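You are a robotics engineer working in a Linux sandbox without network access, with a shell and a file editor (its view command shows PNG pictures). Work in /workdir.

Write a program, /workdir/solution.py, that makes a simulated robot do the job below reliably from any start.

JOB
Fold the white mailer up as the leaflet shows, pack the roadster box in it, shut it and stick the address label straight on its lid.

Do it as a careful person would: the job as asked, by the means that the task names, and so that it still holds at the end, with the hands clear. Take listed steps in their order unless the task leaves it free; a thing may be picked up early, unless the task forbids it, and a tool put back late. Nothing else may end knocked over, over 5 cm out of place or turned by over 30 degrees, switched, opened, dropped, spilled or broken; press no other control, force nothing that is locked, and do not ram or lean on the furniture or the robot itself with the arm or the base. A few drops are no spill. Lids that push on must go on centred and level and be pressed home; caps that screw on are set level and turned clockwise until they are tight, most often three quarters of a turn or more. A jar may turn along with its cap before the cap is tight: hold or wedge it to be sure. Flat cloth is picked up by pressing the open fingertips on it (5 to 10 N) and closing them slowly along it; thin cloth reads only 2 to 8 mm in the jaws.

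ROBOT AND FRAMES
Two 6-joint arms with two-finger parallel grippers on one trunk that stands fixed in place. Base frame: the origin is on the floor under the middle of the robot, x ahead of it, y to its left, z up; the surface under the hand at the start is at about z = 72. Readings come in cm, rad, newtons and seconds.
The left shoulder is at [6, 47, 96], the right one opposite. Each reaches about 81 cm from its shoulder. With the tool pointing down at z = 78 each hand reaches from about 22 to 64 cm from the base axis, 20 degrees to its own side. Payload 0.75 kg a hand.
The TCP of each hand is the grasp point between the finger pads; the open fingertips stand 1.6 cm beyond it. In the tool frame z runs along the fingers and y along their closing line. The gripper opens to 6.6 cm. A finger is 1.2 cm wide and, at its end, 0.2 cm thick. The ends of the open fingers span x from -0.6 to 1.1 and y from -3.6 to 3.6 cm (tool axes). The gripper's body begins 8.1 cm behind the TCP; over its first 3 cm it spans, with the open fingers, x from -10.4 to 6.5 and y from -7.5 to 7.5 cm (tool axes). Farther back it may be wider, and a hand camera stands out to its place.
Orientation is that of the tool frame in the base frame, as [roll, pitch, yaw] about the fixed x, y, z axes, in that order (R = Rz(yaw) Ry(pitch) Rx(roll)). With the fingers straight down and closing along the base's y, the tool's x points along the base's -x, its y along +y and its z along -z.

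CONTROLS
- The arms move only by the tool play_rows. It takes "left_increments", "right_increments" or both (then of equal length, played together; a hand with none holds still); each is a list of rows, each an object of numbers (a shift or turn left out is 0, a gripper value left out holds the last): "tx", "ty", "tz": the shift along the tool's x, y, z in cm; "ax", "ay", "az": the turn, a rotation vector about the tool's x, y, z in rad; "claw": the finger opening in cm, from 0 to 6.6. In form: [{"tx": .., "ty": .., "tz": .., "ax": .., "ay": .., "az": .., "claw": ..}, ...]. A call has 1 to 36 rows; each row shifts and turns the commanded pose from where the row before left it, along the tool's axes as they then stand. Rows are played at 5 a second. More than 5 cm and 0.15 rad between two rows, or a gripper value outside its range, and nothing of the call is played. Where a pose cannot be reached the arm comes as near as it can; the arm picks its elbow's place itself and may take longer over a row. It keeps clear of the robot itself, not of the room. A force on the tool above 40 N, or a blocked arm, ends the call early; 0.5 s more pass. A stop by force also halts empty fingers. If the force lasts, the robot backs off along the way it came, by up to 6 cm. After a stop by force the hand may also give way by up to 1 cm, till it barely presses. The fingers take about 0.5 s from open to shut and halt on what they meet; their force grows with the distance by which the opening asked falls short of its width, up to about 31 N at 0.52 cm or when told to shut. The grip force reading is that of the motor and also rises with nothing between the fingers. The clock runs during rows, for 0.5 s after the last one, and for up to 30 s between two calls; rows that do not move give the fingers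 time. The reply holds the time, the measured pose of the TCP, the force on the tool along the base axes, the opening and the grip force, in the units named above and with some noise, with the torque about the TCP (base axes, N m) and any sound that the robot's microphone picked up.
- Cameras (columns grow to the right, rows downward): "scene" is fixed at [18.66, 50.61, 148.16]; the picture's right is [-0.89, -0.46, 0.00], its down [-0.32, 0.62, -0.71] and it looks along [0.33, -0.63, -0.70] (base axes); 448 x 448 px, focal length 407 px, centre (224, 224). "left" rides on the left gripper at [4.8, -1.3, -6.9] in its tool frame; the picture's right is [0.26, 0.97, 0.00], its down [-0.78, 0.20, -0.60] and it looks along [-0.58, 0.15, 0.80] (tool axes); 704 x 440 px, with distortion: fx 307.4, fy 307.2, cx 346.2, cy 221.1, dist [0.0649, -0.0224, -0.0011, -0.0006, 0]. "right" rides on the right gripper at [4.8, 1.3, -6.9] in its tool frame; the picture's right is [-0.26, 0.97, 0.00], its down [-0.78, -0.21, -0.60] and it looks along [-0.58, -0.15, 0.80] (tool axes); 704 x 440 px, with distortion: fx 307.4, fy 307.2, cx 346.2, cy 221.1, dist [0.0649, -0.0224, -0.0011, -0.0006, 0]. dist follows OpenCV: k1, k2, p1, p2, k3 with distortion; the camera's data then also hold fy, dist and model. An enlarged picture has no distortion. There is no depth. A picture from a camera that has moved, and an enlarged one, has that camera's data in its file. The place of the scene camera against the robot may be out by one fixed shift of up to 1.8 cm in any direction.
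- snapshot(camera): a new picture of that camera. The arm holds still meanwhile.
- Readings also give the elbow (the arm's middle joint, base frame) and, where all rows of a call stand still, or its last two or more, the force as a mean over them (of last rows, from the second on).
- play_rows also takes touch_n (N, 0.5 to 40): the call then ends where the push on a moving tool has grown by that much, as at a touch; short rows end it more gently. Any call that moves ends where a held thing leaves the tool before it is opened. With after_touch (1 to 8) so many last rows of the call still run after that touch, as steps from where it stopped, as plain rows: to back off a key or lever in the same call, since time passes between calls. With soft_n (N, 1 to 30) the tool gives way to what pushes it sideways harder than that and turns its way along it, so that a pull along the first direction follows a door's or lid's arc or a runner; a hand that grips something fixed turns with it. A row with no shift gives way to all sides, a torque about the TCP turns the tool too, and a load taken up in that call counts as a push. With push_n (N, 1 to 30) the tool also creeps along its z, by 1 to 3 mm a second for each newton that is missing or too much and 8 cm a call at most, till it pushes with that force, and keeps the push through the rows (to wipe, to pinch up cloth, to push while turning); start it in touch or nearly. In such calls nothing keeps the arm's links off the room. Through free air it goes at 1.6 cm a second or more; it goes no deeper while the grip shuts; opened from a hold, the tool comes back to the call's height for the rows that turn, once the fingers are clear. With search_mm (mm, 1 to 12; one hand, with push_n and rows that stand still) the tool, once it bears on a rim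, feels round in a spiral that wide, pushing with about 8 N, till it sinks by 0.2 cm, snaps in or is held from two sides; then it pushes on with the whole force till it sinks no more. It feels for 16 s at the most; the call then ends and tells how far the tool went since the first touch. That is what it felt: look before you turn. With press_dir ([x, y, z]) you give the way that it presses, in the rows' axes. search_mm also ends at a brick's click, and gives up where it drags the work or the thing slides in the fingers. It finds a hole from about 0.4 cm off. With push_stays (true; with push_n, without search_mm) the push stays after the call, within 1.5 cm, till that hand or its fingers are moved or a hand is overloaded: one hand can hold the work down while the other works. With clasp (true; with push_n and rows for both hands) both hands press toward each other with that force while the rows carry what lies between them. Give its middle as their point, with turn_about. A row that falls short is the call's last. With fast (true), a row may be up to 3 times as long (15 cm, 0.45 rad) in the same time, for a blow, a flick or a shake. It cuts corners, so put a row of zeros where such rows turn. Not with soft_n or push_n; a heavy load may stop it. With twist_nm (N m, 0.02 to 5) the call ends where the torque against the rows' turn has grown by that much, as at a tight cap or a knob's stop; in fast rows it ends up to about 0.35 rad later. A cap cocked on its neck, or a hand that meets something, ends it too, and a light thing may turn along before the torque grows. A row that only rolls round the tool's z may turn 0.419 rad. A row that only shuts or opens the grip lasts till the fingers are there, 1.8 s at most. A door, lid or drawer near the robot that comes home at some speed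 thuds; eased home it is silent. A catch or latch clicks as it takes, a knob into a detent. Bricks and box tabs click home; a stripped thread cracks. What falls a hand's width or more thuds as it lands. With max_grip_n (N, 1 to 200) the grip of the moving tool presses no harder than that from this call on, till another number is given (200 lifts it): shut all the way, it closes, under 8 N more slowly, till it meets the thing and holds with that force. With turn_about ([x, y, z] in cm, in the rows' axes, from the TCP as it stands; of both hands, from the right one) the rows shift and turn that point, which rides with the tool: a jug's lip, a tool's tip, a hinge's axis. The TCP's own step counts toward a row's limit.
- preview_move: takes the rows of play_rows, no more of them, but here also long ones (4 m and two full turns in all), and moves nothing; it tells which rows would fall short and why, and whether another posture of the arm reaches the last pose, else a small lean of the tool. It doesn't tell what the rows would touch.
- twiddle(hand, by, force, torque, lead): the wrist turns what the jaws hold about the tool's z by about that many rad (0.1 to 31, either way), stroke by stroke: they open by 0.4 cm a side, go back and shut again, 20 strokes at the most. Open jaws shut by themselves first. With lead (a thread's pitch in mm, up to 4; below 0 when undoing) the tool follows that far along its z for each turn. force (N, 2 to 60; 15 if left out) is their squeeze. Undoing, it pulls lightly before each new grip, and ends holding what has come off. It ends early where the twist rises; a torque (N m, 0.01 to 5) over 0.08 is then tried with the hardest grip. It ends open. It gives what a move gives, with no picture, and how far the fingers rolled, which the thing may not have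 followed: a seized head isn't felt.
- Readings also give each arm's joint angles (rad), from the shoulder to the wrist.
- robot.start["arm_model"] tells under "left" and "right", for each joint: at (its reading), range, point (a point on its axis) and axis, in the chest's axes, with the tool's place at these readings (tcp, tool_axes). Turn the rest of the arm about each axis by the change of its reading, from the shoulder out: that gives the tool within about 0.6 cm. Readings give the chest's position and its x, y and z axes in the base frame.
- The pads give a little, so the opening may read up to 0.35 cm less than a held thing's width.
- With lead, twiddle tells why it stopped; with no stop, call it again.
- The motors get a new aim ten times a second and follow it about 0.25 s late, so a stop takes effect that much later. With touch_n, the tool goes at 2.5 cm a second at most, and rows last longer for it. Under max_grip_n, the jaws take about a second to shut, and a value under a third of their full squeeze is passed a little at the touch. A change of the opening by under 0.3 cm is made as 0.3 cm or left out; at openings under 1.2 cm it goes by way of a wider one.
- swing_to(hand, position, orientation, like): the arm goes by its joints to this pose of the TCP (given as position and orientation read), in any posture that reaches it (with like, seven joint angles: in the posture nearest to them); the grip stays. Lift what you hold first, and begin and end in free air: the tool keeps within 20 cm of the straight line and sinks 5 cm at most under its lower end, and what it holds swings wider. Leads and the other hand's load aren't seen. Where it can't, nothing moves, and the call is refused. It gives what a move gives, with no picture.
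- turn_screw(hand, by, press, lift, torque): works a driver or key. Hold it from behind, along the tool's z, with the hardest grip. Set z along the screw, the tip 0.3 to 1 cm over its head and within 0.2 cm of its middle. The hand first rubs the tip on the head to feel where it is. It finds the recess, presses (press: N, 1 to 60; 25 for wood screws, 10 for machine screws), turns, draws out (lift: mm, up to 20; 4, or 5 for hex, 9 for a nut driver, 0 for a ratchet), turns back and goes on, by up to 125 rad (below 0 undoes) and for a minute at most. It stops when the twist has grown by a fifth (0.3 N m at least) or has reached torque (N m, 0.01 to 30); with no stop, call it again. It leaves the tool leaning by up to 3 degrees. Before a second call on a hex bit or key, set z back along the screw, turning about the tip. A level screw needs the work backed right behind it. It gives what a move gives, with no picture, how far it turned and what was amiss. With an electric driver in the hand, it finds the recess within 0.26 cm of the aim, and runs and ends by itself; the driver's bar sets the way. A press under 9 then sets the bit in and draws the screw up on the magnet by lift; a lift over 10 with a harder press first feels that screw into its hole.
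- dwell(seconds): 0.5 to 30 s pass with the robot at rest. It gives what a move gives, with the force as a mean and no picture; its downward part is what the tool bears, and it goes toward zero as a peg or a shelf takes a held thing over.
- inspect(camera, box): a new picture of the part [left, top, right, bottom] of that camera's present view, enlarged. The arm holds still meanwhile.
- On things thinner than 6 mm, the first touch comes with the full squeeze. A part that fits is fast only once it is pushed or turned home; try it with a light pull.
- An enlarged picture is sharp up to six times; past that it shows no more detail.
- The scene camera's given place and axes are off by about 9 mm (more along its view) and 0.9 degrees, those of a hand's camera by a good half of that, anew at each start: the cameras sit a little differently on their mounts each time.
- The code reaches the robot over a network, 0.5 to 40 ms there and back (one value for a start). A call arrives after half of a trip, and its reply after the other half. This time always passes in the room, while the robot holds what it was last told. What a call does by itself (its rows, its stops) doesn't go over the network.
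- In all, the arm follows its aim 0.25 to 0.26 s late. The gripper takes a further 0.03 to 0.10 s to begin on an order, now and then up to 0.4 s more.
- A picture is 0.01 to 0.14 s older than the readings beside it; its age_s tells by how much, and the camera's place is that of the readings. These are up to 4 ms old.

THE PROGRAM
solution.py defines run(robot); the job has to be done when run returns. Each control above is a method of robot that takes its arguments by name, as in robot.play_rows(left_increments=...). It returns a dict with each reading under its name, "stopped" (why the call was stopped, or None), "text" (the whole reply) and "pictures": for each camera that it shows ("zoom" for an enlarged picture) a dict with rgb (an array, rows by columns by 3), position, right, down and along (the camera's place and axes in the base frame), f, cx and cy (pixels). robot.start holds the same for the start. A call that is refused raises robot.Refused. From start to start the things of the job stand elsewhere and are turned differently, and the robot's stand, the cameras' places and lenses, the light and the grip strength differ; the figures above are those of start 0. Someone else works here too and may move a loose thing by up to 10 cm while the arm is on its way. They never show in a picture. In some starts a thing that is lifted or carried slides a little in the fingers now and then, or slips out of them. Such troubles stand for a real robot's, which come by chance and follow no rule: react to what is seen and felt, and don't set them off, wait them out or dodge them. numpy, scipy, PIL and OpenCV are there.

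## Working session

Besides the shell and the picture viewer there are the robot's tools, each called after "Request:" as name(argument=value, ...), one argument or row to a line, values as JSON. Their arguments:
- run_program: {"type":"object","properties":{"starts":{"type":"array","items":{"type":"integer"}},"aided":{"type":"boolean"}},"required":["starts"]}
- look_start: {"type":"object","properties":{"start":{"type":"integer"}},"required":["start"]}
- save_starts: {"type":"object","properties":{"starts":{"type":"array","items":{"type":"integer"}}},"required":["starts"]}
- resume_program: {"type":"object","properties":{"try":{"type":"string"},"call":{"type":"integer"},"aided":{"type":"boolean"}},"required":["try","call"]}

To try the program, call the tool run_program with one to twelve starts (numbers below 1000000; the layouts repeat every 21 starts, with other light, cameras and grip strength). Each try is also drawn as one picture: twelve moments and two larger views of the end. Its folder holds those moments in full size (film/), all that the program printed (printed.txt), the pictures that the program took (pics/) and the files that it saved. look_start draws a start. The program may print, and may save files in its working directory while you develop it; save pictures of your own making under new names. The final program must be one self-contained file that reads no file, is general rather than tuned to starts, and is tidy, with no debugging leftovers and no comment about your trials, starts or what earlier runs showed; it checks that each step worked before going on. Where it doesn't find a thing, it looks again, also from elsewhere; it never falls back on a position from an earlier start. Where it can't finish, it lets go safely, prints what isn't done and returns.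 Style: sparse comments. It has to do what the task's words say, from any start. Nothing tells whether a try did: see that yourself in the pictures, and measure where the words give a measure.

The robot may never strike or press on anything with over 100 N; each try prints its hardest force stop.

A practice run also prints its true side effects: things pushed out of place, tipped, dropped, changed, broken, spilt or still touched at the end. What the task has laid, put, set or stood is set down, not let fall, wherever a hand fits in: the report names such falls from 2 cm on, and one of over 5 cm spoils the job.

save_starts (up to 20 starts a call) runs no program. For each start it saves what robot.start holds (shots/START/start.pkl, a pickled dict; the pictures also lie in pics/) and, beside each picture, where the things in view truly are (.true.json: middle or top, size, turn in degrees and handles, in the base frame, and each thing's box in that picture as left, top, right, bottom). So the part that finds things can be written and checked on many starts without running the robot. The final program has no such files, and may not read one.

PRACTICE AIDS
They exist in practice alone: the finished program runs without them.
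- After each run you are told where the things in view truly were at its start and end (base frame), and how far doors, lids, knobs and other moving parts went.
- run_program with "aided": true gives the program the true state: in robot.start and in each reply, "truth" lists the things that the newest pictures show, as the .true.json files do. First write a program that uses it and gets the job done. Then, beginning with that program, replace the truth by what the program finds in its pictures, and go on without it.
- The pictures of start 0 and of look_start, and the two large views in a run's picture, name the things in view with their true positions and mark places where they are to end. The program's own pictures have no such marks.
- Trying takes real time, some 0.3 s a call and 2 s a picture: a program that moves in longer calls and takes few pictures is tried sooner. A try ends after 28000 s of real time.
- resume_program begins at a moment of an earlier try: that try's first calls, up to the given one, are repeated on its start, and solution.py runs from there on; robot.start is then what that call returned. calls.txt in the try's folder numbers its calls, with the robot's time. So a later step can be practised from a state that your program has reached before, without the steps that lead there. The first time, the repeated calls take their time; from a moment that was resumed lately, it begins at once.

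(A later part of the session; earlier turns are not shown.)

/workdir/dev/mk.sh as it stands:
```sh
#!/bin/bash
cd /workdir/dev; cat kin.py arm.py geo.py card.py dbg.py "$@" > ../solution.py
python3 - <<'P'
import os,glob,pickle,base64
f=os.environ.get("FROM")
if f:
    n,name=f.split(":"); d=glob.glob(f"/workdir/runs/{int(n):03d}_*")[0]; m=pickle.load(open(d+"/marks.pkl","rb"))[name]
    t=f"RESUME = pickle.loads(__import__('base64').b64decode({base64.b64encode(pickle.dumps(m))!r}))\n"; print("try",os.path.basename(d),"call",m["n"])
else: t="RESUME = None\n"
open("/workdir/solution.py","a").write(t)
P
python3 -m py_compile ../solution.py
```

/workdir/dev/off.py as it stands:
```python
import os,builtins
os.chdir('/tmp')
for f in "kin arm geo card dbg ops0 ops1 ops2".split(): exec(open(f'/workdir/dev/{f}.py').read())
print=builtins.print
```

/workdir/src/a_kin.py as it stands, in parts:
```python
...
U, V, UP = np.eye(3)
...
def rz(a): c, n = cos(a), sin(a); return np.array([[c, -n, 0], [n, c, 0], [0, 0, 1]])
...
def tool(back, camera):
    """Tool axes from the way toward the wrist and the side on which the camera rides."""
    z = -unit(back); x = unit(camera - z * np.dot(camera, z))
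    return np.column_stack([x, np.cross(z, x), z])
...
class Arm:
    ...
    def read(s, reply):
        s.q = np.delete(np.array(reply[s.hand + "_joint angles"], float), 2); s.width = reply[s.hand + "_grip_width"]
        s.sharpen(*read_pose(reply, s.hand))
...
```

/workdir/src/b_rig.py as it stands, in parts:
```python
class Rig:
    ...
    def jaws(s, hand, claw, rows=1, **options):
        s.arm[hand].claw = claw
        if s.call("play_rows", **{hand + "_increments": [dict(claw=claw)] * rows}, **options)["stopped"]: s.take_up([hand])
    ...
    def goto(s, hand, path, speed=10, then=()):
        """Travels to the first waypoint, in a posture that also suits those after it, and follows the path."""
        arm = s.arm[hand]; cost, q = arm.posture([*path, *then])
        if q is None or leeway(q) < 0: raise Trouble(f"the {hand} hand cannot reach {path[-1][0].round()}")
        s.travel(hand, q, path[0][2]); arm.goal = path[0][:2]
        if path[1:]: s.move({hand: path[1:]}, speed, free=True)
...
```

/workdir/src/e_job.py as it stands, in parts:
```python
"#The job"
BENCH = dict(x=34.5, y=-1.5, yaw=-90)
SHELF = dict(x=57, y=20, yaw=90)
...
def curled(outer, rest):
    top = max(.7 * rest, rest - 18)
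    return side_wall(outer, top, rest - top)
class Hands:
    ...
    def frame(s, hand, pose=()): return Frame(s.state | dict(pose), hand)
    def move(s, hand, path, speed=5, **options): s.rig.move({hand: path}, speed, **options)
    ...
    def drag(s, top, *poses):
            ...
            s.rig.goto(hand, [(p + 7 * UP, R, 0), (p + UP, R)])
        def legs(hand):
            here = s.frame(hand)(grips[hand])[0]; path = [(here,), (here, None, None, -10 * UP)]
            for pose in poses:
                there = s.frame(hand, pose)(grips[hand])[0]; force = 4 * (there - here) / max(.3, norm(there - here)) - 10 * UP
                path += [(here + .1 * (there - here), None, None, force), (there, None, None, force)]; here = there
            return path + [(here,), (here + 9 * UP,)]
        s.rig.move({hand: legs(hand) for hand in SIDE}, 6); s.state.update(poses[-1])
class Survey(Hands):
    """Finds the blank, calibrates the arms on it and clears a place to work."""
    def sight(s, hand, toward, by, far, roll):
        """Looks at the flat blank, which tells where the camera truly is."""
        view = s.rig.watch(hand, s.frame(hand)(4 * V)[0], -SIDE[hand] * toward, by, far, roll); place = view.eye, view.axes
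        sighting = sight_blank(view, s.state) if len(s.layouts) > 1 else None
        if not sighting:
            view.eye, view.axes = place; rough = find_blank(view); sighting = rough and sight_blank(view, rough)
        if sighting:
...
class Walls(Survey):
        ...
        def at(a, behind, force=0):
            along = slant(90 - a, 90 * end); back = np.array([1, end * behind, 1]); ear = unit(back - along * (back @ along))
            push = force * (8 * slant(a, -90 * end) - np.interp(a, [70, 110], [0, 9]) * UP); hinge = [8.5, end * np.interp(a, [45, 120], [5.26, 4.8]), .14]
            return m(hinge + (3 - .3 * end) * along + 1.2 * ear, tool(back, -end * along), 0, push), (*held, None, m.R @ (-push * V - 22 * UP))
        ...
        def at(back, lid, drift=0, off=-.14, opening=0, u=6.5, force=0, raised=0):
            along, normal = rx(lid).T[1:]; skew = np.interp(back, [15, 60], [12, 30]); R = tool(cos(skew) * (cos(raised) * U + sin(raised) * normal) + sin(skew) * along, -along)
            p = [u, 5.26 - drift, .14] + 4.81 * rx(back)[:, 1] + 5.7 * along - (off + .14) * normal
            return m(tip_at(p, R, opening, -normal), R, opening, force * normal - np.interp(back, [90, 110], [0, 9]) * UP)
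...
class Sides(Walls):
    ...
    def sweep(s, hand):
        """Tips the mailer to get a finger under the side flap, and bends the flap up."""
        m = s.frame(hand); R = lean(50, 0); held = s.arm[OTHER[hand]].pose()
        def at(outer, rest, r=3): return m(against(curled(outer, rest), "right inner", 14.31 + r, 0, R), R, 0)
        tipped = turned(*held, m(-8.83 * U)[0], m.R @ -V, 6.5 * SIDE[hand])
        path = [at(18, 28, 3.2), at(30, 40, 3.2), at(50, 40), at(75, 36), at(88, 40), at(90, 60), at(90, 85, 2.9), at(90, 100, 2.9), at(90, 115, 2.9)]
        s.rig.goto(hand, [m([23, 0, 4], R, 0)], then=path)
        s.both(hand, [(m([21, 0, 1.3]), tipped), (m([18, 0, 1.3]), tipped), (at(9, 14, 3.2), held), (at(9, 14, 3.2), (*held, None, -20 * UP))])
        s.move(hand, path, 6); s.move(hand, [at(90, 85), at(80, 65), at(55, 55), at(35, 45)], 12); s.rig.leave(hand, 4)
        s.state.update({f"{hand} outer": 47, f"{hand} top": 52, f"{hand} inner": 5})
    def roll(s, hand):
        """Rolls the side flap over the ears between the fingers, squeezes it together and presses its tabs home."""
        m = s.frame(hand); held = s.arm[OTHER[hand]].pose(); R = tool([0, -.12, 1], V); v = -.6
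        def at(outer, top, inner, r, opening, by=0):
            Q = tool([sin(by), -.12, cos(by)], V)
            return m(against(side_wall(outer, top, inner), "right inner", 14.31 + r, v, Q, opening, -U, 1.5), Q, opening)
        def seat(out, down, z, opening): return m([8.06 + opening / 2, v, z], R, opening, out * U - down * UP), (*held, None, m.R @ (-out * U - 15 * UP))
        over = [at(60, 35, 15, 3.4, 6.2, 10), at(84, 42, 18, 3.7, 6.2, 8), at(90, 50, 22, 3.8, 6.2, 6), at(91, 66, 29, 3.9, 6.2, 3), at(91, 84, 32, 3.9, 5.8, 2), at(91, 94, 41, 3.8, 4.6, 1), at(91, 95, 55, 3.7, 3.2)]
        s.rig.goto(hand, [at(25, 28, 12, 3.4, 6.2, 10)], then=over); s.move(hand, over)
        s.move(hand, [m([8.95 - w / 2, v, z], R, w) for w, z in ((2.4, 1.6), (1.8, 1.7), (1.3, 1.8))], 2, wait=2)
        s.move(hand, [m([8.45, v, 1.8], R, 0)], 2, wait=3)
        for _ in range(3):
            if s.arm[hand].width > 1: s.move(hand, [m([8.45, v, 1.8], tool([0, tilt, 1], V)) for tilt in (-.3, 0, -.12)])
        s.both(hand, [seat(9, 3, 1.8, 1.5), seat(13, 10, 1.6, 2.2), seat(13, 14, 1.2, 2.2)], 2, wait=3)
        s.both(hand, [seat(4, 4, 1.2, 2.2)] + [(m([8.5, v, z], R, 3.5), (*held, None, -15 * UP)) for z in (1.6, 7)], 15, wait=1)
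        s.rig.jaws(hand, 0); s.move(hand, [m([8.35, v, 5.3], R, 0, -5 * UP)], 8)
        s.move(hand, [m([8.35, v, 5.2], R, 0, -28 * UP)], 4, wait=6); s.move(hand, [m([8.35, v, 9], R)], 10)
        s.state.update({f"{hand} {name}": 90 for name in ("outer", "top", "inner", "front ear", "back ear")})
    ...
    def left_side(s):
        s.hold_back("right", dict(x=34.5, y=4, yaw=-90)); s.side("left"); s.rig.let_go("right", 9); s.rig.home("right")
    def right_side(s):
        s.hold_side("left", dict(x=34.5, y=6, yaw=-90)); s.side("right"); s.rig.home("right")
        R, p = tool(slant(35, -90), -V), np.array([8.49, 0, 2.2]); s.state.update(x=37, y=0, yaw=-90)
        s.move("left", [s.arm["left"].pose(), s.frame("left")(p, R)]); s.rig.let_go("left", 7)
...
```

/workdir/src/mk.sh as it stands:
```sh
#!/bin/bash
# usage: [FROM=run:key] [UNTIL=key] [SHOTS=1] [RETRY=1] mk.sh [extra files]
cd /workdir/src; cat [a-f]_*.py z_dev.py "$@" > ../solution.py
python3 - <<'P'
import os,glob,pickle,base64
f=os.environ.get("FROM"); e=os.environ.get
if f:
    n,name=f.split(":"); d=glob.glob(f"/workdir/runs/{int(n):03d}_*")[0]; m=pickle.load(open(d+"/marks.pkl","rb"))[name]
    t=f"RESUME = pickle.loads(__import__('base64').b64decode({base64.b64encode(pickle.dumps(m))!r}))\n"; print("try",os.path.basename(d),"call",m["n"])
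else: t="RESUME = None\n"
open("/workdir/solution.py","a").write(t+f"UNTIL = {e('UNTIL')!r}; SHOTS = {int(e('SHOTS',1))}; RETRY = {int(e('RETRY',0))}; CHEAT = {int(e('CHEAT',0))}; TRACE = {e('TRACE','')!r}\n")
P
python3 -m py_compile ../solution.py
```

Request:
run_program(
  starts=[0,1,2,3],
  aided=true,
)

```text
start 0: the program ran to its end; ended at 587 s after 378 calls; force stops 0; side effects: none; picture: runs/106_start0/film.png
truly, at the start (base frame, cm): white mailer middle [37.8, -5.1, 72.1], turned -73.0 degrees; roadster box middle [53.3, 22.5, 73.7], turned 136.0 degrees; white mailer inside top [38.2, -5.0, 72.3], turned -73.0 degrees; address label middle [51.1, -34.1, 79.5], turned -127.0 degrees; white mailer right front ear middle [33.9, -17.6, 72.1], turned to -0.0 degrees (shut 90.0, open 0.0); white mailer right outer wall middle [41.2, -15.8, 72.1], turned to -0.0 degrees (shut 90.0, open 0.0); white mailer right wall top middle [42.0, -18.4, 72.1], turned to 0.0 degrees (shut 90.0, open 0.0); white mailer right inner wall middle [42.8, -21.0, 72.1], turned to 0.0 degrees (shut 90.0, open 0.0); white mailer left inner wall middle [32.8, 10.8, 72.1], turned to 0.0 degrees (shut 90.0, open 0.0); white mailer left wall top middle [33.6, 8.3, 72.1], turned to 0.0 degrees (shut 90.0, open 0.0); white mailer right back ear middle [48.2, -13.1, 72.1], turned to 0.0 degrees (shut 90.0, open 0.0); white mailer left outer wall middle [34.4, 5.6, 72.1], turned to -0.0 degrees (shut 90.0, open 0.0); white mailer front wall middle [30.5, -7.4, 72.1], turned to 0.0 degrees (shut 90.0, open 0.0); white mailer left back ear middle [41.8, 7.4, 72.1], turned to 0.0 degrees (shut 90.0, open 0.0); white mailer left front ear middle [27.4, 2.9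, 72.1], turned to -0.0 degrees (shut 90.0, open 0.0); white mailer back wall middle [45.1, -2.8, 72.1], turned to -0.0 degrees (shut 90.0, open 0.0)
truly, at the end (base frame, cm): white mailer middle [37.0, -0.8, 72.1], turned -90.0 degrees; roadster box middle [57.9, 19.5, 73.7], turned 88.0 degrees; white mailer inside top [37.4, -0.8, 72.3], turned -90.0 degrees; address label middle [51.1, -34.1, 79.5], turned -127.0 degrees; white mailer left wall top middle [37.0, 7.8, 77.0], turned to 80.6 degrees (shut 90.0, open 0.0); white mailer left inner wall middle [37.0, 7.4, 74.7], turned to 98.4 degrees (shut 90.0, open 0.0); white mailer left outer wall middle [37.0, 8.1, 74.6], turned to 89.5 degrees (shut 90.0, open 0.0); white mailer left lid wing middle [44.1, 8.6, 81.8], turned to -0.2 degrees (shut 90.0, open 0.0); white mailer front wall middle [31.7, -0.8, 74.5], turned to 89.3 degrees (shut 90.0, open 0.0); white mailer lid middle [44.0, -0.8, 81.7], turned to -20.0 degrees (shut 90.0, open 0.0); white mailer back wall middle [42.2, -0.8, 74.6], turned to 89.7 degrees (shut 90.0, open 0.0); white mailer tuck flap middle [46.5, -0.8, 88.4], turned to -0.0 degrees (shut 90.0, open 0.0); white mailer right wall top middle [36.9, -9.3, 77.0], turned to 83.6 degrees (shut 90.0, open 0.0); white mailer right inner wall middle [36.9, -8.9, 74.7], turned to 95.5 degrees (shut 90.0, open 0.0); white mailer right front ear middle [33.9, -9.3, 74.4], turned to 89.4 degrees (shut 90.0, open 0.0); white mailer right outer wall middle [36.9, -9.6, 74.6], turned to 89.4 degrees (shut 90.0, open 0.0)
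truly, parts that move: white mailer right front ear turns from 90 (shut) to 0 (open) degrees: -0 at the start, -40.3 to 138.5 on the way, 89.4 at the end; white mailer right outer wall turns from 90 (shut) to 0 (open) degrees: -0 at the start, -0 to 90.5 on the way, 89.4 at the end; white mailer right wall top turns from 90 (shut) to 0 (open) degrees: 0 at the start, 0 to 98.6 on the way, 83.6 at the end; white mailer right inner wall turns from 90 (shut) to 0 (open) degrees: 0 at the start, 0 to 110.4 on the way, 95.5 at the end; white mailer left inner wall turns from 90 (shut) to 0 (open) degrees: 0 at the start, 0 to 111.6 on the way, 98.4 at the end; white mailer left wall top turns from 90 (shut) to 0 (open) degrees: 0 at the start, 0 to 87 on the way, 80.6 at the end; white mailer right back ear turns from 90 (shut) to 0 (open) degrees: 0 at the start, -1.4 to 140.3 on the way, 89.4 at the end; white mailer left outer wall turns from 90 (shut) to 0 (open) degrees: -0 at the start, -0 to 90.4 on the way, 89.5 at the end

start 1: the program ran to its end; ended at 227 s after 158 calls; force stops 0; side effects: parcel is still touched; picture: runs/106_start1/film.png
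truly, at the start (base frame, cm): white mailer middle [32.9, -14.3, 72.1], turned -121.0 degrees; roadster box middle [53.3, 19.5, 73.7], turned 170.0 degrees; white mailer inside top [33.3, -14.5, 72.3], turned -121.0 degrees; address label middle [55.3, -39.5, 79.5], turned -72.0 degrees; white mailer right back ear middle [33.8, -27.4, 72.1], turned to 0.0 degrees (shut 90.0, open 0.0); white mailer right lid wing middle [41.1, -30.3, 72.1], turned to 0.0 degrees (shut 90.0, open 0.0); white mailer back wall middle [39.5, -18.3, 72.1], turned to -0.0 degrees (shut 90.0, open 0.0); white mailer lid middle [45.9, -22.2, 72.1], turned to -0.0 degrees (shut 90.0, open 0.0); white mailer right outer wall middle [27.1, -24.0, 72.1], turned to -0.0 degrees (shut 90.0, open 0.0); white mailer right wall top middle [25.7, -26.3, 72.1], turned to 0.0 degrees (shut 90.0, open 0.0); white mailer right inner wall middle [24.3, -28.6, 72.1], turned to 0.0 degrees (shut 90.0, open 0.0); white mailer left front ear middle [32.0, -1.3, 72.1], turned to -0.0 degrees (shut 90.0, open 0.0); white mailer tuck flap middle [52.0, -25.9, 72.1], turned to 0.0 degrees (shut 90.0, open 0.0); white mailer left inner wall middle [41.5, -0.1, 72.1], turned to 0.0 degrees (shut 90.0, open 0.0); white mailer left wall top middle [40.1, -2.4, 72.1], turned to 0.0 degrees (shut 90.0, open 0.0); white mailer left outer wall middle [38.7, -4.7, 72.1], turned to -0.0 degrees (shut 90.0, open 0.0)
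truly, at the end (base frame, cm): white mailer middle [34.8, -3.2, 72.1], turned -108.0 degrees; roadster box middle [57.2, 19.9, 73.7], turned 89.0 degrees; white mailer inside top [35.1, -3.3, 72.3], turned -108.0 degrees; address label middle [55.3, -39.5, 79.5], turned -72.0 degrees; white mailer back wall middle [42.0, -5.6, 72.1], turned to 0.0 degrees (shut 90.0, open 0.0); white mailer front wall middle [29.7, -1.5, 74.5], turned to 88.3 degrees (shut 90.0, open 0.0); white mailer left back ear middle [45.2, 4.4, 73.2], turned to 27.6 degrees (shut 90.0, open 0.0); white mailer right outer wall middle [31.3, -13.9, 72.1], turned to 0.0 degrees (shut 90.0, open 0.0); white mailer left wall top middle [39.1, 10.1, 72.2], turned to -0.0 degrees (shut 90.0, open 0.0); white mailer left outer wall middle [38.3, 7.5, 72.2], turned to 0.2 degrees (shut 90.0, open 0.0); white mailer right back ear middle [38.6, -15.7, 72.2], turned to 0.1 degrees (shut 90.0, open 0.0); white mailer left inner wall middle [40.0, 12.7, 72.2], turned to -0.0 degrees (shut 90.0, open 0.0); white mailer left lid wing middle [52.2, 1.0, 72.2], turned to 0.1 degrees (shut 90.0, open 0.0); white mailer left front ear middle [33.2, 8.6, 74.4], turned to 3.5 degrees (shut 90.0, open 0.0); white mailer lid middle [49.2, -7.9, 72.2], turned to 0.0 degrees (shut 90.0, open 0.0); white mailer right lid wing middle [46.3, -16.9, 72.2], turned to 0.1 degrees (shut 90.0, open 0.0)
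truly, parts that move: white mailer right back ear turns from 90 (shut) to 0 (open) degrees: 0 at the start, 0 to 0.2 on the way, 0.1 at the end; white mailer right lid wing turns from 90 (shut) to 0 (open) degrees: 0 at the start, 0 to 0.1 on the way, 0.1 at the end; white mailer back wall turns from 90 (shut) to 0 (open) degrees: -0 at the start, -0 to 0.1 on the way, 0 at the end; white mailer lid turns from 90 (shut) to 0 (open) degrees: -0 at the start, -0 to -0 on the way, 0 at the end; white mailer right outer wall turns from 90 (shut) to 0 (open) degrees: -0 at the start, -0 to -0 on the way, 0 at the end; white mailer right wall top turns from 90 (shut) to 0 (open) degrees: 0 at the start, 0 to 0 on the way, -0 at the end; white mailer right inner wall turns from 90 (shut) to 0 (open) degrees: 0 at the start, 0 to 0 on the way, -0 at the end; white mailer left front ear turns from 90 (shut) to 0 (open) degrees: -0 at the start, -31.3 to 62.2 on the way, 3.5 at the end

start 2: the program ran to its end; ended at 268 s after 185 calls; force stops 0; side effects: parcel lid is still touched; parcel left dust is still touched; picture: runs/106_start2/film.png
truly, at the start (base frame, cm): white mailer middle [26.8, -6.6, 72.1], turned -90.0 degrees; roadster box middle [45.3, 11.2, 73.7], turned -39.0 degrees; white mailer inside top [27.2, -6.6, 72.3], turned -90.0 degrees; address label middle [41.4, -34.8, 79.5], turned -98.0 degrees; label feeder middle [45.7, -35.4, 75.7], turned -98.0 degrees; white mailer left back ear middle [34.4, 4.1, 72.1], turned to 0.0 degrees (shut 90.0, open 0.0); white mailer left lid wing middle [42.2, 2.7, 72.1], turned to 0.0 degrees (shut 90.0, open 0.0); white mailer left outer wall middle [26.9, 4.6, 72.1], turned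 to -0.0 degrees (shut 90.0, open 0.0); white mailer left wall top middle [26.9, 7.4, 72.1], turned to 0.0 degrees (shut 90.0, open 0.0); white mailer back wall middle [34.5, -6.7, 72.1], turned to -0.0 degrees (shut 90.0, open 0.0); white mailer left inner wall middle [26.9, 10.0, 72.1], turned to 0.0 degrees (shut 90.0, open 0.0); white mailer lid middle [42.0, -6.7, 72.1], turned to -0.0 degrees (shut 90.0, open 0.0); white mailer left front ear middle [19.4, 4.2, 72.1], turned to -0.0 degrees (shut 90.0, open 0.0); white mailer tuck flap middle [49.1, -6.7, 72.1], turned to 0.0 degrees (shut 90.0, open 0.0); white mailer right inner wall middle [26.8, -23.3, 72.1], turned to 0.0 degrees (shut 90.0, open 0.0); white mailer right lid wing middle [42.1, -16.1, 72.1], turned to 0.0 degrees (shut 90.0, open 0.0)
truly, at the end (base frame, cm): white mailer middle [30.5, -2.7, 72.1], turned -92.0 degrees; roadster box middle [57.7, 20.4, 73.7], turned -91.0 degrees; white mailer inside top [30.9, -2.7, 72.3], turned -92.0 degrees; address label middle [41.4, -34.8, 79.5], turned -98.0 degrees; white mailer left lid wing middle [29.2, 6.8, 79.5], turned to -0.2 degrees (shut 90.0, open 0.0); white mailer left front ear middle [25.6, 8.2, 74.4], turned to 2.2 degrees (shut 90.0, open 0.0); white mailer lid middle [29.0, -2.7, 79.4], turned to -0.5 degrees (shut 90.0, open 0.0); white mailer left outer wall middle [30.8, 8.5, 72.1], turned to -0.0 degrees (shut 90.0, open 0.0); white mailer tuck flap middle [24.1, -2.5, 84.6], turned to -0.0 degrees (shut 90.0, open 0.0); white mailer left back ear middle [34.5, 7.9, 73.8], turned to 0.1 degrees (shut 90.0, open 0.0); white mailer front wall middle [25.1, -2.5, 74.5], turned to 88.1 degrees (shut 90.0, open 0.0); white mailer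 left wall top middle [30.9, 11.3, 72.2], turned to 0.9 degrees (shut 90.0, open 0.0); white mailer back wall middle [34.1, -2.8, 73.9], turned to 133.3 degrees (shut 90.0, open 0.0); white mailer left inner wall middle [31.0, 14.0, 72.2], turned to -0.0 degrees (shut 90.0, open 0.0); white mailer right lid wing middle [28.6, -12.1, 79.5], turned to 0.1 degrees (shut 90.0, open 0.0); white mailer right front ear middle [24.0, -13.1, 74.4], turned to -20.4 degrees (shut 90.0, open 0.0)
truly, parts that move: white mailer left back ear turns from 90 (shut) to 0 (open) degrees: 0 at the start, -7.2 to 67.2 on the way, 0.1 at the end; white mailer left lid wing turns from 90 (shut) to 0 (open) degrees: 0 at the start, -0.2 to 1.4 on the way, -0.2 at the end; white mailer left outer wall turns from 90 (shut) to 0 (open) degrees: -0 at the start, -0 to 0.4 on the way, -0 at the end; white mailer left wall top turns from 90 (shut) to 0 (open) degrees: 0 at the start, 0 to 0.9 on the way, 0.9 at the end; white mailer back wall turns from 90 (shut) to 0 (open) degrees: -0 at the start, -0 to 133.3 on the way, 133.3 at the end; white mailer left inner wall turns from 90 (shut) to 0 (open) degrees: 0 at the start, 0 to 0 on the way, -0 at the end; white mailer lid turns from 90 (shut) to 0 (open) degrees: -0 at the start, -0.5 to 7.3 on the way, -0.5 at the end; white mailer left front ear turns from 90 (shut) to 0 (open) degrees: -0 at the start, -32.5 to 61.7 on the way, 2.2 at the end

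start 3: the program ran to its end; ended at 570 s after 378 calls; force stops 0; side effects: none; picture: runs/106_start3/film.png
truly, at the start (base frame, cm): white mailer middle [37.0, -5.6, 72.1], turned -107.0 degrees; roadster box middle [53.1, 20.5, 73.7], turned -110.0 degrees; white mailer inside top [37.4, -5.7, 72.3], turned -107.0 degrees; address label middle [51.1, -35.5, 79.5], turned -67.0 degrees; white mailer left wall top middle [41.1, 7.8, 72.1], turned to 0.0 degrees (shut 90.0, open 0.0); white mailer left inner wall middle [41.9, 10.3, 72.1], turned to 0.0 degrees (shut 90.0, open 0.0); white mailer left outer wall middle [40.3, 5.1, 72.1], turned to -0.0 degrees (shut 90.0, open 0.0); white mailer left front ear middle [33.0, 6.9, 72.1], turned to -0.0 degrees (shut 90.0, open 0.0); white mailer left back ear middle [47.3, 2.4, 72.1], turned to 0.0 degrees (shut 90.0, open 0.0); white mailer front wall middle [29.7, -3.4, 72.1], turned to 0.0 degrees (shut 90.0, open 0.0); white mailer left lid wing middle [54.3, -1.1, 72.1], turned to 0.0 degrees (shut 90.0, open 0.0); white mailer back wall middle [44.3, -7.9, 72.1], turned to -0.0 degrees (shut 90.0, open 0.0); white mailer right back ear middle [41.0, -18.1, 72.1], turned to 0.0 degrees (shut 90.0, open 0.0); white mailer right wall top middle [32.9, -19.0, 72.1], turned to 0.0 degrees (shut 90.0, open 0.0); white mailer right outer wall middle [33.7, -16.4, 72.1], turned to -0.0 degrees (shut 90.0, open 0.0); white mailer right inner wall middle [32.1, -21.5, 72.1], turned to 0.0 degrees (shut 90.0, open 0.0)
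truly, at the end (base frame, cm): white mailer middle [38.9, -5.1, 72.2], turned -89.0 degrees; roadster box middle [56.6, 20.0, 73.7], turned -90.0 degrees; white mailer inside top [39.3, -5.1, 72.3], turned -89.0 degrees; address label middle [51.1, -35.5, 79.5], turned -67.0 degrees; white mailer left inner wall middle [38.8, 9.0, 75.9], turned to 61.4 degrees (shut 90.0, open 0.0); white mailer left front ear middle [35.2, 4.5, 74.6], turned to 60.2 degrees (shut 90.0, open 0.0); white mailer left wall top middle [38.8, 8.7, 73.4], turned to 16.1 degrees (shut 90.0, open 0.0); white mailer left outer wall middle [38.8, 6.1, 72.7], turned to 12.9 degrees (shut 90.0, open 0.0); white mailer left back ear middle [42.8, 4.3, 75.0], turned to 67.0 degrees (shut 90.0, open 0.0); white mailer front wall middle [33.4, -5.2, 74.5], turned to 82.7 degrees (shut 90.0, open 0.0); white mailer left lid wing middle [48.8, 4.4, 80.9], turned to -1.0 degrees (shut 90.0, open 0.0); white mailer back wall middle [45.0, -5.0, 74.4], turned to 71.3 degrees (shut 90.0, open 0.0); white mailer lid middle [48.8, -5.0, 80.8], turned to -18.2 degrees (shut 90.0, open 0.0); white mailer right front ear middle [35.5, -14.6, 74.7], turned to 64.2 degrees (shut 90.0, open 0.0); white mailer tuck flap middle [53.1, -5.0, 86.5], turned to -0.0 degrees (shut 90.0, open 0.0); white mailer right back ear middle [42.9, -14.0, 75.0], turned to 77.5 degrees (shut 90.0, open 0.0)
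truly, parts that move: white mailer left wall top turns from 90 (shut) to 0 (open) degrees: 0 at the start, -0.1 to 71.8 on the way, 16.1 at the end; white mailer left inner wall turns from 90 (shut) to 0 (open) degrees: 0 at the start, 0 to 116.1 on the way, 61.4 at the end; white mailer left outer wall turns from 90 (shut) to 0 (open) degrees: -0 at the start, -0.2 to 90.3 on the way, 12.9 at the end; white mailer left front ear turns from 90 (shut) to 0 (open) degrees: -0 at the start, -20.2 to 128.8 on the way, 60.2 at the end; white mailer left back ear turns from 90 (shut) to 0 (open) degrees: 0 at the start, -7.5 to 138.3 on the way, 67 at the end; white mailer front wall turns from 90 (shut) to 0 (open) degrees: 0 at the start, 0 to 145.9 on the way, 82.7 at the end; white mailer left lid wing turns from 90 (shut) to 0 (open) degrees: 0 at the start, -4.6 to 1.4 on the way, -1 at the end; white mailer back wall turns from 90 (shut) to 0 (open) degrees: -0 at the start, -0 to 135.5 on the way, 71.3 at the end
```

```bash
cd /workdir; ls -d runs/10[6-9]*; grep -E "^==|STOPPED|click" runs/10[6-9]*/log.txt | cut -c1-220
```

```text
runs/106_start0
runs/106_start1
runs/106_start2
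runs/106_start3
runs/106_start0/log.txt:== survey @0 sim 0 real 0 cpu 1
runs/106_start0/log.txt:== clear_box @16 sim 27 real 27 cpu 5
runs/106_start0/log.txt:== lay_out @29 sim 46 real 43 cpu 6
runs/106_start0/log.txt:== front_wall @89 sim 128 real 117 cpu 11
runs/106_start0/log.txt:== back_wall @135 sim 204 real 223 cpu 13
runs/106_start0/log.txt:== left_side @197 sim 317 real 354 cpu 15
runs/106_start0/log.txt:  ! 266 heard: click, click
runs/106_start0/log.txt:== right_side @288 sim 451 real 524 cpu 19
runs/106_start0/log.txt:  ! 354 heard: click, click
runs/106_start0/log.txt:== pack @377 sim 587 real 696 cpu 24
runs/106_start0/log.txt:== end @377 sim 587 real 696 cpu 24
runs/106_start1/log.txt:== survey @0 sim 0 real 0 cpu 0
runs/106_start1/log.txt:== clear_box @16 sim 26 real 27 cpu 5
runs/106_start1/log.txt:== lay_out @30 sim 46 real 44 cpu 6
runs/106_start1/log.txt:== front_wall @90 sim 133 real 120 cpu 12
runs/106_start1/log.txt:== back_wall @136 sim 205 real 218 cpu 14
runs/106_start1/log.txt:STOPPED goto:248 < lever_wall:741 < g:990 < back_wall:752 < <lambda>:1037 Trouble('the left hand cannot reach [46.  6. 75.]')
runs/106_start2/log.txt:== survey @0 sim 0 real 0 cpu 0
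runs/106_start2/log.txt:== clear_box @16 sim 26 real 27 cpu 5
runs/106_start2/log.txt:== lay_out @30 sim 44 real 42 cpu 6
runs/106_start2/log.txt:== front_wall @90 sim 128 real 117 cpu 11
runs/106_start2/log.txt:== back_wall @136 sim 200 real 214 cpu 13
runs/106_start2/log.txt:STOPPED move:199 < move:1003 < move:614 < back_wall:761 < <lambda>:1037 Trouble('a pose was out of reach')
runs/106_start3/log.txt:== survey @0 sim 0 real 0 cpu 1
runs/106_start3/log.txt:== clear_box @16 sim 28 real 28 cpu 5
runs/106_start3/log.txt:== lay_out @30 sim 45 real 42 cpu 6
runs/106_start3/log.txt:== front_wall @90 sim 126 real 113 cpu 11
runs/106_start3/log.txt:== back_wall @136 sim 199 real 205 cpu 13
runs/106_start3/log.txt:== left_side @200 sim 313 real 345 cpu 15
runs/106_start3/log.txt:== right_side @291 sim 445 real 511 cpu 19
runs/106_start3/log.txt:== pack @378 sim 570 real 660 cpu 24
runs/106_start3/log.txt:== end @378 sim 570 real 660 cpu 24
```

```bash
cd /workdir; for n in 0 1 2 3; do echo "--- $n"; grep -E "drag|calibrate|fit|pry_ear l \[(8|9|12)|!" runs/106_start$n/log.txt | cut -c1-200; done
```

```text
--- 0
  calibrate [1.5 1.9 1.2 1.9 0.6 0.9] off [-0.44  0.69] yaw 1.3 0.3s
     33 drag l [7.1 2.6 1.6] e[0.1 0.1 -0. ] w0.0 
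     37 drag r [4.5 2.5 1.6] e[0.1 0. 0. ] w0.0 
     38 drag l [9.5 3. 9.7] e[-0. 0.2 0.2] w0.0 | r [1. -0.9 9.7] e[-0.3 -0.1 0.1] w0.0 x=35.5 y=-2.2 yaw=-80
  [39] drag: 
  calibrate [2.3 2.9 1.6 2.9 2.  1.2 2.  4.5 3.9 2.9 2.2 1.8 2.8 1.7 2.1 1.9 2.2 3.1 1.9 1.9] off [-0.32  0.57] yaw 0.6 0.7s
     106 pry_ear l [8.5 -7.1 4.9] e[-0.9 -0. 0.8] w4.3 LFE=31
     107 pry_ear l [12.9 -7.1 7. ] e[0. -0. -0.] w6.6 LFE=27
  fit [131, 133] r2.4 share 0.50 1.0s x=35.3-0.01 y=-2.7+0.02 yaw=-80+0.1
     152 pry_ear l [8.4 6.4 5. ] e[-1.1 -0.3 0.9] w4.3 LBE=23
     153 pry_ear l [12.8 6.6 7.1] e[-0.1 -0. 0. ] w6.6 
  fit [191, 194] r2.4 share 0.46 0.8s x=33.1+0.03 y=-3.4+0.08 yaw=-81+1.0
  fit [213, 217] r1.2 share 0.49 0.9s x=34.6-0.03 y=3.7+0.22 yaw=-91+0.7 RW=10-10
  fit [240, 244] r1.2 share 0.33 0.8s x=34.5-0.03 y=3.5+0.22 yaw=-91+1.0 lid=-16-4 LBE=85+6 RW=6+5
  ! 260 stopped in row 5 (left hand): the held thing left the tool
  ! 266 heard: click, click
  fit [277, 281] r1.2 share 0.41 0.4s x=34.1-0.07 y=3.3+0.04 yaw=-91+1.0 F=88-3 LT=80+10 LI=99-9
  fit [305, 308] r1.2 share 0.45 1.0s x=34.1-0.11 y=6.0-0.06 yaw=-91+1.1
  ! refused swing_to it found no way there; nothing moved
  fit [332, 336] r1.2 share 0.46 0.9s x=34.1-0.09 y=6.2-0.13 yaw=-90+0.3
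  ! 354 heard: click, click
  fit [365, 369] r1.2 share 0.38 0.4s x=33.7-0.09 y=6.6-0.09 yaw=-89+0.4 RT=84+6 RI=96-5
--- 1
  calibrate [0.6 0.7 0.6 1.2 0.6 0.6] off [0.22 0.13] yaw 1.1 0.4s
     34 drag l [7. 2.5 1.6] e[-0. 0. 0.] w0.0 
     38 drag r [4.5 2.6 1.6] e[0.1 0.1 -0. ] w0.0 
     39 drag l [19.1 -6.3 9.7] e[0.2 0.2 0.2] w0.0 | r [-9.3 -0.7 9.7] e[-0.2 0.1 0.2] w0.0 x=35.3 y=-2.5 yaw=-107
  [40] drag: 
  calibrate [1.9 1.7 1.1 1.6 1.4 0.9 1.1 2.4 2.4 1.3 1.8 1.4 1.7 2.2 1.  1.3 1.5 0.9 1.9 1. ] off [ 0.49 -0.18] yaw -0.1 1.1s
     107 pry_ear l [8.7 -7. 4.8] e[-0.7 -0. 0.7] w4.3 LFE=62
  fit [132, 134] r2.4 share 0.46 1.0s x=35.3-0.06 y=-3.3+0.01 yaw=-108+0.3
     154 pry_ear l [12.9 6.8 7.6] e[0. -0.1 0.1] w6.6 
--- 2
  calibrate [1.  1.  1.2 0.5 0.1 0.4] off [-0.61 -0.2 ] yaw 0.1 0.3s
     34 drag l [7.1 2.8 1.5] e[0.1 0.3 -0.1] w0.0 
     38 drag r [4.3 2.4 1.6] e[-0.1 -0.1 0. ] w0.0 
     39 drag l [12.3 11.1 9.9] e[-0. 0.3 0.3] w0.0 | r [-0.8 10.9 9.6] e[0.1 0.1 0. ] w0.0 x=33.1 y=-2.3 yaw=-91
  [40] drag: 
  calibrate [1.4 1.5 1.8 1.  1.  1.  1.4 1.6 3.  1.7 1.7 1.  1.4 1.2 1.7 1.3 1.  1.  1.1 2. ] off [-0.34  0.21] yaw 0.1 0.8s
     107 pry_ear l [8.7 -7. 4.6] e[-0.8 -0.1 0.7] w4.3 LFE=62
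  fit [132, 134] r2.4 share 0.50 0.8s x=33.1-0.06 y=-2.4+0.07 yaw=-92+0.4 F=88+24
     153 pry_ear l [8.4 6.4 4.6] e[-1.1 -0.3 0.6] w4.3 y=-2.5 LBE=67
  ! 182 left hand out of reach, approached as far as the arm can: row 18 (row 18: the arm would meet the robot's body; short by 0.5 cm and 0.035 rad)
--- 3
  calibrate [0.9 0.3 0.7 1.3 0.4 1.1] off [ 0.12 -0.26] yaw -0.4 0.3s
     34 drag l [7.1 2.6 1.7] e[0.1 0.1 0.1] w0.0 
     38 drag r [4.5 2.5 1.6] e[0.1 -0. -0. ] w0.0 
     39 drag l [11. -3.4 9.6] e[0.1 0.1 0. ] w0.0 | r [0.1 -0.1 9.7] e[-0. 0. 0.1] w0.0 x=34.1 y=-1.3 yaw=-95
  [40] drag: 
  calibrate [2.3 1.6 2.6 2.3 1.1 1.3 1.5 1.8 2.  1.5 2.1 1.4 2.5 1.4 2.1 1.3 1.9 1.9 1.5 2.7] off [ 0.32 -0.29] yaw -1.1 0.6s
     107 pry_ear l [8.6 -7.1 4.6] e[-0.7 -0.1 0.6] w4.3 LFE=60
     108 pry_ear l [12.8 -7. 6.9] e[-0. -0. -0.] w6.6 LFE=26
  fit [132, 134] r2.4 share 0.48 1.1s x=33.9+0.09 y=-1.8-0.25 yaw=-95-1.0 RFE=-13-5
     153 pry_ear l [8.1 6.6 5. ] e[-1.3 -0.2 1. ] w4.2 LBE=26
     154 pry_ear l [12.8 6.9 7. ] e[-0.1 0. 0.1] w6.5 
  fit [192, 196] r2.4 share 0.47 1.0s x=31.7+0.11 y=-2.0+0.11 yaw=-95-1.1 RFE=-13-4
  fit [216, 220] r1.2 share 0.49 0.8s x=34.5+0.21 y=3.8+0.22 yaw=-90-0.4 RFE=-13-3 RW=5-4
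  fit [243, 247] r1.2 share 0.48 0.8s x=34.4+0.18 y=3.7+0.15 yaw=-90-0.4 RW=5-4
  ! 263 stopped in row 4 (left hand): the held thing left the tool
  fit [280, 284] r1.2 share 0.30 0.4s x=33.9+0.21 y=3.2+0.20 yaw=-89-0.7 LFE=78+12 LBE=87+3 LO=42+50 LT=36+54 LI=67+23 RW=6-5
  fit [308, 311] r1.2 share -0.05 1.0s x=36.4-1.58 y=0.5+5.78 yaw=-89+1.8 F=70+17 B=74+16 lid=-18+13 LFE=60+17 LBE=67+20 LO=-0+43 LT=0+36 LI=87-20 RBE=-1-9 RW=1+5
  fit [333, 337] r1.2 share 0.43 0.9s x=36.6+0.12 y=0.8-0.23 yaw=-87-1.4 F=81-4 RBE=80+5
  fit [366, 370] r1.2 share 0.31 0.5s x=36.1+0.13 y=1.8-0.16 yaw=-86-1.1 F=83-4 RFE=64+26 RBE=78+12 RO=0+87 RT=0+90 RI=-0+90
```

```bash
cd /workdir; for n in 0 3; do echo "--- $n"; grep -E "sweep|roll" runs/106_start$n/log.txt | cut -c1-200; done
```

```text
--- 0
     250 sweep l [17.9 0.1 0.7] e[0.1 0.1 -0.1] w0.0 | r [7.5 5.2 3. ] e[0.3 0.1 -0. ] w0.2 y=3.3 B=91 lid=-24 LO=8 LT=5 LI=4 RW=14 RO=1 RT=1
     251 sweep l [4.8 0.1 4.9] e[-0.4 0.1 0.4] w0.0 F=82 LFE=90 LBE=90 LO=90 LT=77 LI=34
     252 sweep l [14.1 -0.1 6.4] e[-0. -0.1 -0. ] w0.0 LFE=79 LBE=87 LO=46 LT=37 LI=14
  [254] sweep left: 
     259 roll l [7.3 -0.5 2.1] e[-0.4 0.1 0.4] w3.2 LFE=89 LBE=89 LO=88 LT=87 LI=61
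     264 roll l [8.1 -0.4 2.1] e[-0.2 0.2 0.3] w1.4 yaw=-90 F=84 LO=90 LT=71 LI=106
     264 roll l [8.1 -0.4 2.1] e[-0.2 0.2 0.3] w1.4 
     265 roll l [8.1 -0.4 2.2] e[-0.3 0.2 0.4] w0.8 yaw=-91 LT=68 LI=112
     266 roll l [9.1 -0.7 1.3] e[-0.1 -0.1 0.1] w2.4 | r [7.4 4.7 2.9] e[-0.1 -0.5 -0. ] w0.2 x=34.2 y=3.5 yaw=-92 F=87 lid=-18 LT=81 LI=99 RW=8
     267 roll l [8.3 -0.5 7.2] e[-0.2 0.1 0.2] w3.5 | r [7.5 4.7 2.9] e[-0. -0.5 -0. ] w0.2 yaw=-91 LT=80
     269 roll l [8.5 -0.8 5.2] e[0.1 -0.2 -0.1] w0.0 y=3.3 lid=-17
     270 roll l [8.5 -0.9 5. ] e[0.2 -0.3 -0.2] w0.0 
     271 roll l [8.2 -0.6 9. ] e[-0.2 0. 0. ] w0.0 
  [272] roll left: 
     342 sweep r [17.9 0. 0.7] e[0.1 0. -0.2] w0.0 | l [8.8 0.2 2.1] e[0.2 -0.1 -0. ] w0.8 y=6.4 RO=7 RT=4 RI=3
     343 sweep r [5. 1.4 5.8] e[-0.2 1.4 1.4] w0.0 B=90 lid=-20 LT=81 RFE=90 RBE=90 RW=1 RO=90 RT=82 RI=9
     344 sweep r [14. 0. 6.4] e[-0.1 0. 0. ] w0.0 RFE=84 RBE=86 RW=3 RO=47 RT=40 RI=2
  [346] sweep right: LI=100
     351 roll r [7.3 -0.5 2.2] e[-0.4 0.1 0.4] w3.2 x=33.9 RFE=89 RBE=89 RO=88 RT=99 RI=48
     352 roll r [7.8 -0.5 2.3] e[-0.5 0.1 0.5] w1.5 RT=78 RI=91
     353 roll r [8.1 -0.5 2.3] e[-0.4 0.1 0.5] w0.8 RO=90 RT=70 RI=110
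     354 roll r [8.9 -0.8 1.2] e[-0.2 -0.2 0. ] w2.5 | l [9. -0.4 2. ] e[0.1 -0.5 -0.1] w0.8 x=33.6 yaw=-89 RT=83 RI=98
     355 roll r [8.3 -0.6 7.2] e[-0.2 0. 0.2] w3.5 | l [9. -0.3 2.1] e[0.2 -0.4 -0. ] w0.8 y=6.6 RI=96
     357 roll r [8.3 -0.8 5.3] e[-0.1 -0.2 0. ] w0.0 
     358 roll r [8.3 -0.8 5.3] e[-0. -0.2 0.1] w0.0 F=89
     359 roll r [8.1 -0.7 9.1] e[-0.2 -0.1 0.1] w0.0 
  [360] roll right: 
--- 3
     253 sweep l [18. 0.2 0.7] e[0.2 0.2 -0.1] w0.0 | r [7.5 5.3 2.9] e[0.3 0.2 -0. ] w0.2 y=3.4 yaw=-89 LO=6 LT=5 LI=4 RO=1 RT=1
     254 sweep l [4.9 1. 5.7] e[-0.2 1. 1.3] w0.0 LFE=90 LBE=90 LW=-5 LO=90 LT=53 LI=44
     255 sweep l [14.1 -0. 6.4] e[-0. -0. 0.1] w0.0 LFE=76 LBE=88 LW=-1 LO=46 LT=24 LI=20
  [257] sweep left: 
     262 roll l [7.3 -0.5 2.1] e[-0.4 0.1 0.4] w3.2 F=80 LFE=89 LBE=89 LO=88 LT=72 LI=80
     267 roll l [7.9 -0.5 2.1] e[-0.4 0.1 0.3] w1.4 y=3.2 yaw=-90 F=81 LO=90 LT=64 LI=115
     267 roll l [7.9 -0.5 2.1] e[-0.4 0.1 0.3] w1.4 
     268 roll l [7.9 -0.6 2.1] e[-0.5 0. 0.3] w0.8 y=3.4
     269 roll l [8.9 -0.6 1.4] e[-0.2 -0. 0.2] w2.6 | r [7.6 4.6 2.9] e[0.1 -0.6 -0.1] w0.2 x=34.3 yaw=-92 LT=68 LI=112 RW=2
     270 roll l [8.3 -0.6 7.2] e[-0.2 0. 0.2] w3.6 | r [7.6 4.7 2.8] e[0.1 -0.5 -0.1] w0.2 x=33.9 yaw=-89 lid=-14 LFE=80 LBE=87 LO=51 LT=37 LI=67 RW=5
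     272 roll l [8.6 -0.8 5.2] e[0.3 -0.2 -0.1] w0.0 LFE=78 LO=46 LT=43 LI=78
     273 roll l [8.7 -0.7 5.1] e[0.4 -0.1 -0.1] w0.0 LO=45
     274 roll l [8.4 -0.6 9.1] e[0.1 0. 0.1] w0.0 LO=42 LT=36 LI=67
  [275] roll left: 
     343 sweep r [17.8 0.2 0.9] e[-0. 0.2 0. ] w0.0 | l [14.8 -2.9 0.8] e[0.5 -0.6 -0.7] w0.2 x=35.9 y=1.2 yaw=-88 RO=-0 RT=0
     344 sweep r [5.2 0. 4.3] e[0. 0. -0.1] w0.0 
     345 sweep r [14.1 0. 6.2] e[-0. 0. -0.2] w0.0 
  [347] sweep right: 
     352 roll r [7.7 -0.5 1.7] e[-0. 0.1 -0.1] w3.2 
     353 roll r [8.3 -0.5 1.9] e[0. 0.1 0.1] w1.3 yaw=-87 F=83 B=73 RFE=79
     354 roll r [8.3 -0.6 2. ] e[-0.1 0. 0.2] w0.0 B=71 RFE=84
     355 roll r [11.2 -0.4 0.4] e[2.1 0.2 -0.8] w2.2 | l [15.4 -3. 0.6] e[0.5 -0.1 -0.1] w0.3 y=1.7 yaw=-86 F=82 RFE=58 RBE=78
     356 roll r [8.4 -0.5 7.2] e[-0.1 0.1 0.2] w3.5 | l [15.4 -3.1 0.6] e[0.6 -0.1 -0.1] w0.2 x=36.1 y=1.9 LI=89 RFE=66
     358 roll r [8.6 -0.8 4.7] e[0.2 -0.2 -0.6] w0.0 
     359 roll r [9.8 -2.1 2.5] e[1.5 -1.5 -2.7] w0.0 F=83 RFE=41
     360 roll r [8.1 -0.5 9.1] e[-0.3 0.1 0.1] w0.0 RFE=64
  [361] roll right: 
```

```bash
cd /workdir/src; python3 - <<'P'
t=open('e_job.py').read()
old=t[t.index("        def legs(hand):"):t.index("class Survey(Hands):")]
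new='''        def goals(pose): return {hand: s.frame(hand, pose)(grip)[0] for hand, grip in grips.items()}
        s.rig.move({hand: [(p,), (p, None, None, -10 * UP)] for hand, p in goals({}).items()}, 6)
        for pose in poses:
            ahead = goals(pose)
            for _ in range(3):
                s.rig.move({hand: [(p, None, None, -10 * UP)] for hand, p in ahead.items()}, 7)
                short = {hand: (p - s.arm[hand].pose()[0]) * [1, 1, 0] for hand, p in goals(pose).items()}
                if pose is not poses[-1] or max(map(norm, short.values())) < .3: break
                ahead = {hand: p + short[hand] for hand, p in ahead.items()}
        s.rig.move({hand: [(p,), (p + 9 * UP,)] for hand, p in goals(pose).items()}, 10); s.state.update(pose)
'''
t=t.replace(old,new)
t=t.replace("at(90, 60), at(90, 85, 2.9), at(90, 100, 2.9), at(90, 115, 2.9)]","at(90, 60), at(90, 85)]")
t=t.replace("s.move(hand, [at(90, 85), at(80, 65), at(55, 55), at(35, 45)], 12)","s.move(hand, [at(80, 55), at(55, 45), at(35, 35)], 12)")
t=t.replace('f"{hand} top": 52, f"{hand} inner": 5','f"{hand} top": 32, f"{hand} inner": 2')
t=t.replace("top = max(.7 * rest, rest - 18)","top = min(.7 * rest, 60 + rest / 6)")
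t=t.replace("Q, opening, -U, 1.5), Q, opening)","Q, opening, -U, 1.5 if top > 70 else 4), Q, opening)")
old=t[t.index("        over = [at(60, 35, 15, 3.4, 6.2, 10)"):t.index("        s.move(hand, [m([8.95 - w / 2")]
new='''        over = [at(60, 38, 8, 2.9, 6.2, 10), at(84, 48, 10, 2.7, 6.2, 8), at(90, 62, 12, 2.9, 6.2, 6), at(91, 80, 15, 3.4, 6.2, 3), at(91, 100, 18, 3.9, 6, 2), at(91, 102, 36, 3.9, 4.9, 1), at(91, 98, 55, 3.7, 3.2)]
        s.rig.goto(hand, [at(25, 28, 6, 3, 6.2, 10)], then=over); s.move(hand, over[:5]); s.move(hand, over[5:])
'''
t=t.replace(old,new)
t=t.replace('''s.rig.jaws(hand, 0); s.move(hand, [m([8.35, v, 5.3], R, 0, -5 * UP)], 8)
        s.move(hand, [m([8.35, v, 5.2], R, 0, -28 * UP)], 4, wait=6); s.move(hand, [m([8.35, v, 9], R)], 10)''','''R = R @ rz(-50); s.move(hand, [m([8.3, v, 7], R, 0), m([8.3, v, 5.4], R, 0, -5 * UP)], 8)
        s.move(hand, [m([8.3, v, 5.2], R, 0, -28 * UP)], 4, wait=6); s.move(hand, [m([8.3, v, 9], R)], 10)''')
t=t.replace("BENCH = dict(x=34.5, y=-1.5, yaw=-90)","BENCH = dict(x=35, y=-1.5, yaw=-90)")
open('e_job.py','w').write(t)
P
python3 - <<'P'
exec(open('/workdir/src/off.py').read())
R = tool([0, -.12, 1], V); print((R@rz(-50))[:,0])
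P
./mk.sh; FAST=1 python3 dry1.py 8
```

```text
[-0.77  0.64  0.08]
survey: calls 16 pics 6 t 28 {}
clear_box: calls 19 pics 7 t 33 {}
lay_out: calls 81 pics 21 t 126 {}
front_wall: calls 123 pics 23 t 199 {}
back_wall: calls 182 pics 25 t 312 {'arms': (1.0, 'pry_ear')}
left_side: calls 260 pics 31 t 444 {'r:bodyz': (0.5, 'sweep'), 'r:card': (0.8, 'sweep'), 'l:bodyz': (0.9, 'sweep'), 'l:lim': (0.5, 'look'), 'l:card': (0.7, 'sweep'), 'l:swingcard': (2.3, 'roll')}
right_side: calls 336 pics 37 t 573 {'arms': (1.2, 'roll'), 'r:stand': (0.1, 'fold_ear'), 'r:bodyz': (0.9, 'sweep'), 'r:lim': (0.9, 'look'), 'r:card': (0.3, 'sweep')}
pack: calls 355 pics 41 t 601 {'l:card': (0.6, 'pack')}
left_wing: calls 387 pics 43 t 645 {}
right_wing: calls 418 pics 45 t 691 {'l:stand': (0.4, 'right_wing')}
shut: calls 450 pics 49 t 739 {'l:swingcard': (1.7, 'shut'), 'r:swingcard': (2.3, 'shut')}
label_lid: calls 491 pics 54 t 809 {'r:stand': (-0.8, 'label_lid'), 'arms': (2.4, 'label_lid'), 'r:feeder': (1.3, 'label_lid'), 'l:card': (1.0, 'label_lid')}
```

```bash
cd /workdir/src; sed -i 's/dict(x=34.5, y=4, yaw=-90)/dict(x=35, y=4, yaw=-90)/; s/dict(x=34.5, y=6, yaw=-90)/dict(x=35, y=6, yaw=-90)/' e_job.py; CHEAT=1 TRACE=1 ./mk.sh
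```

```text
(no output)
```

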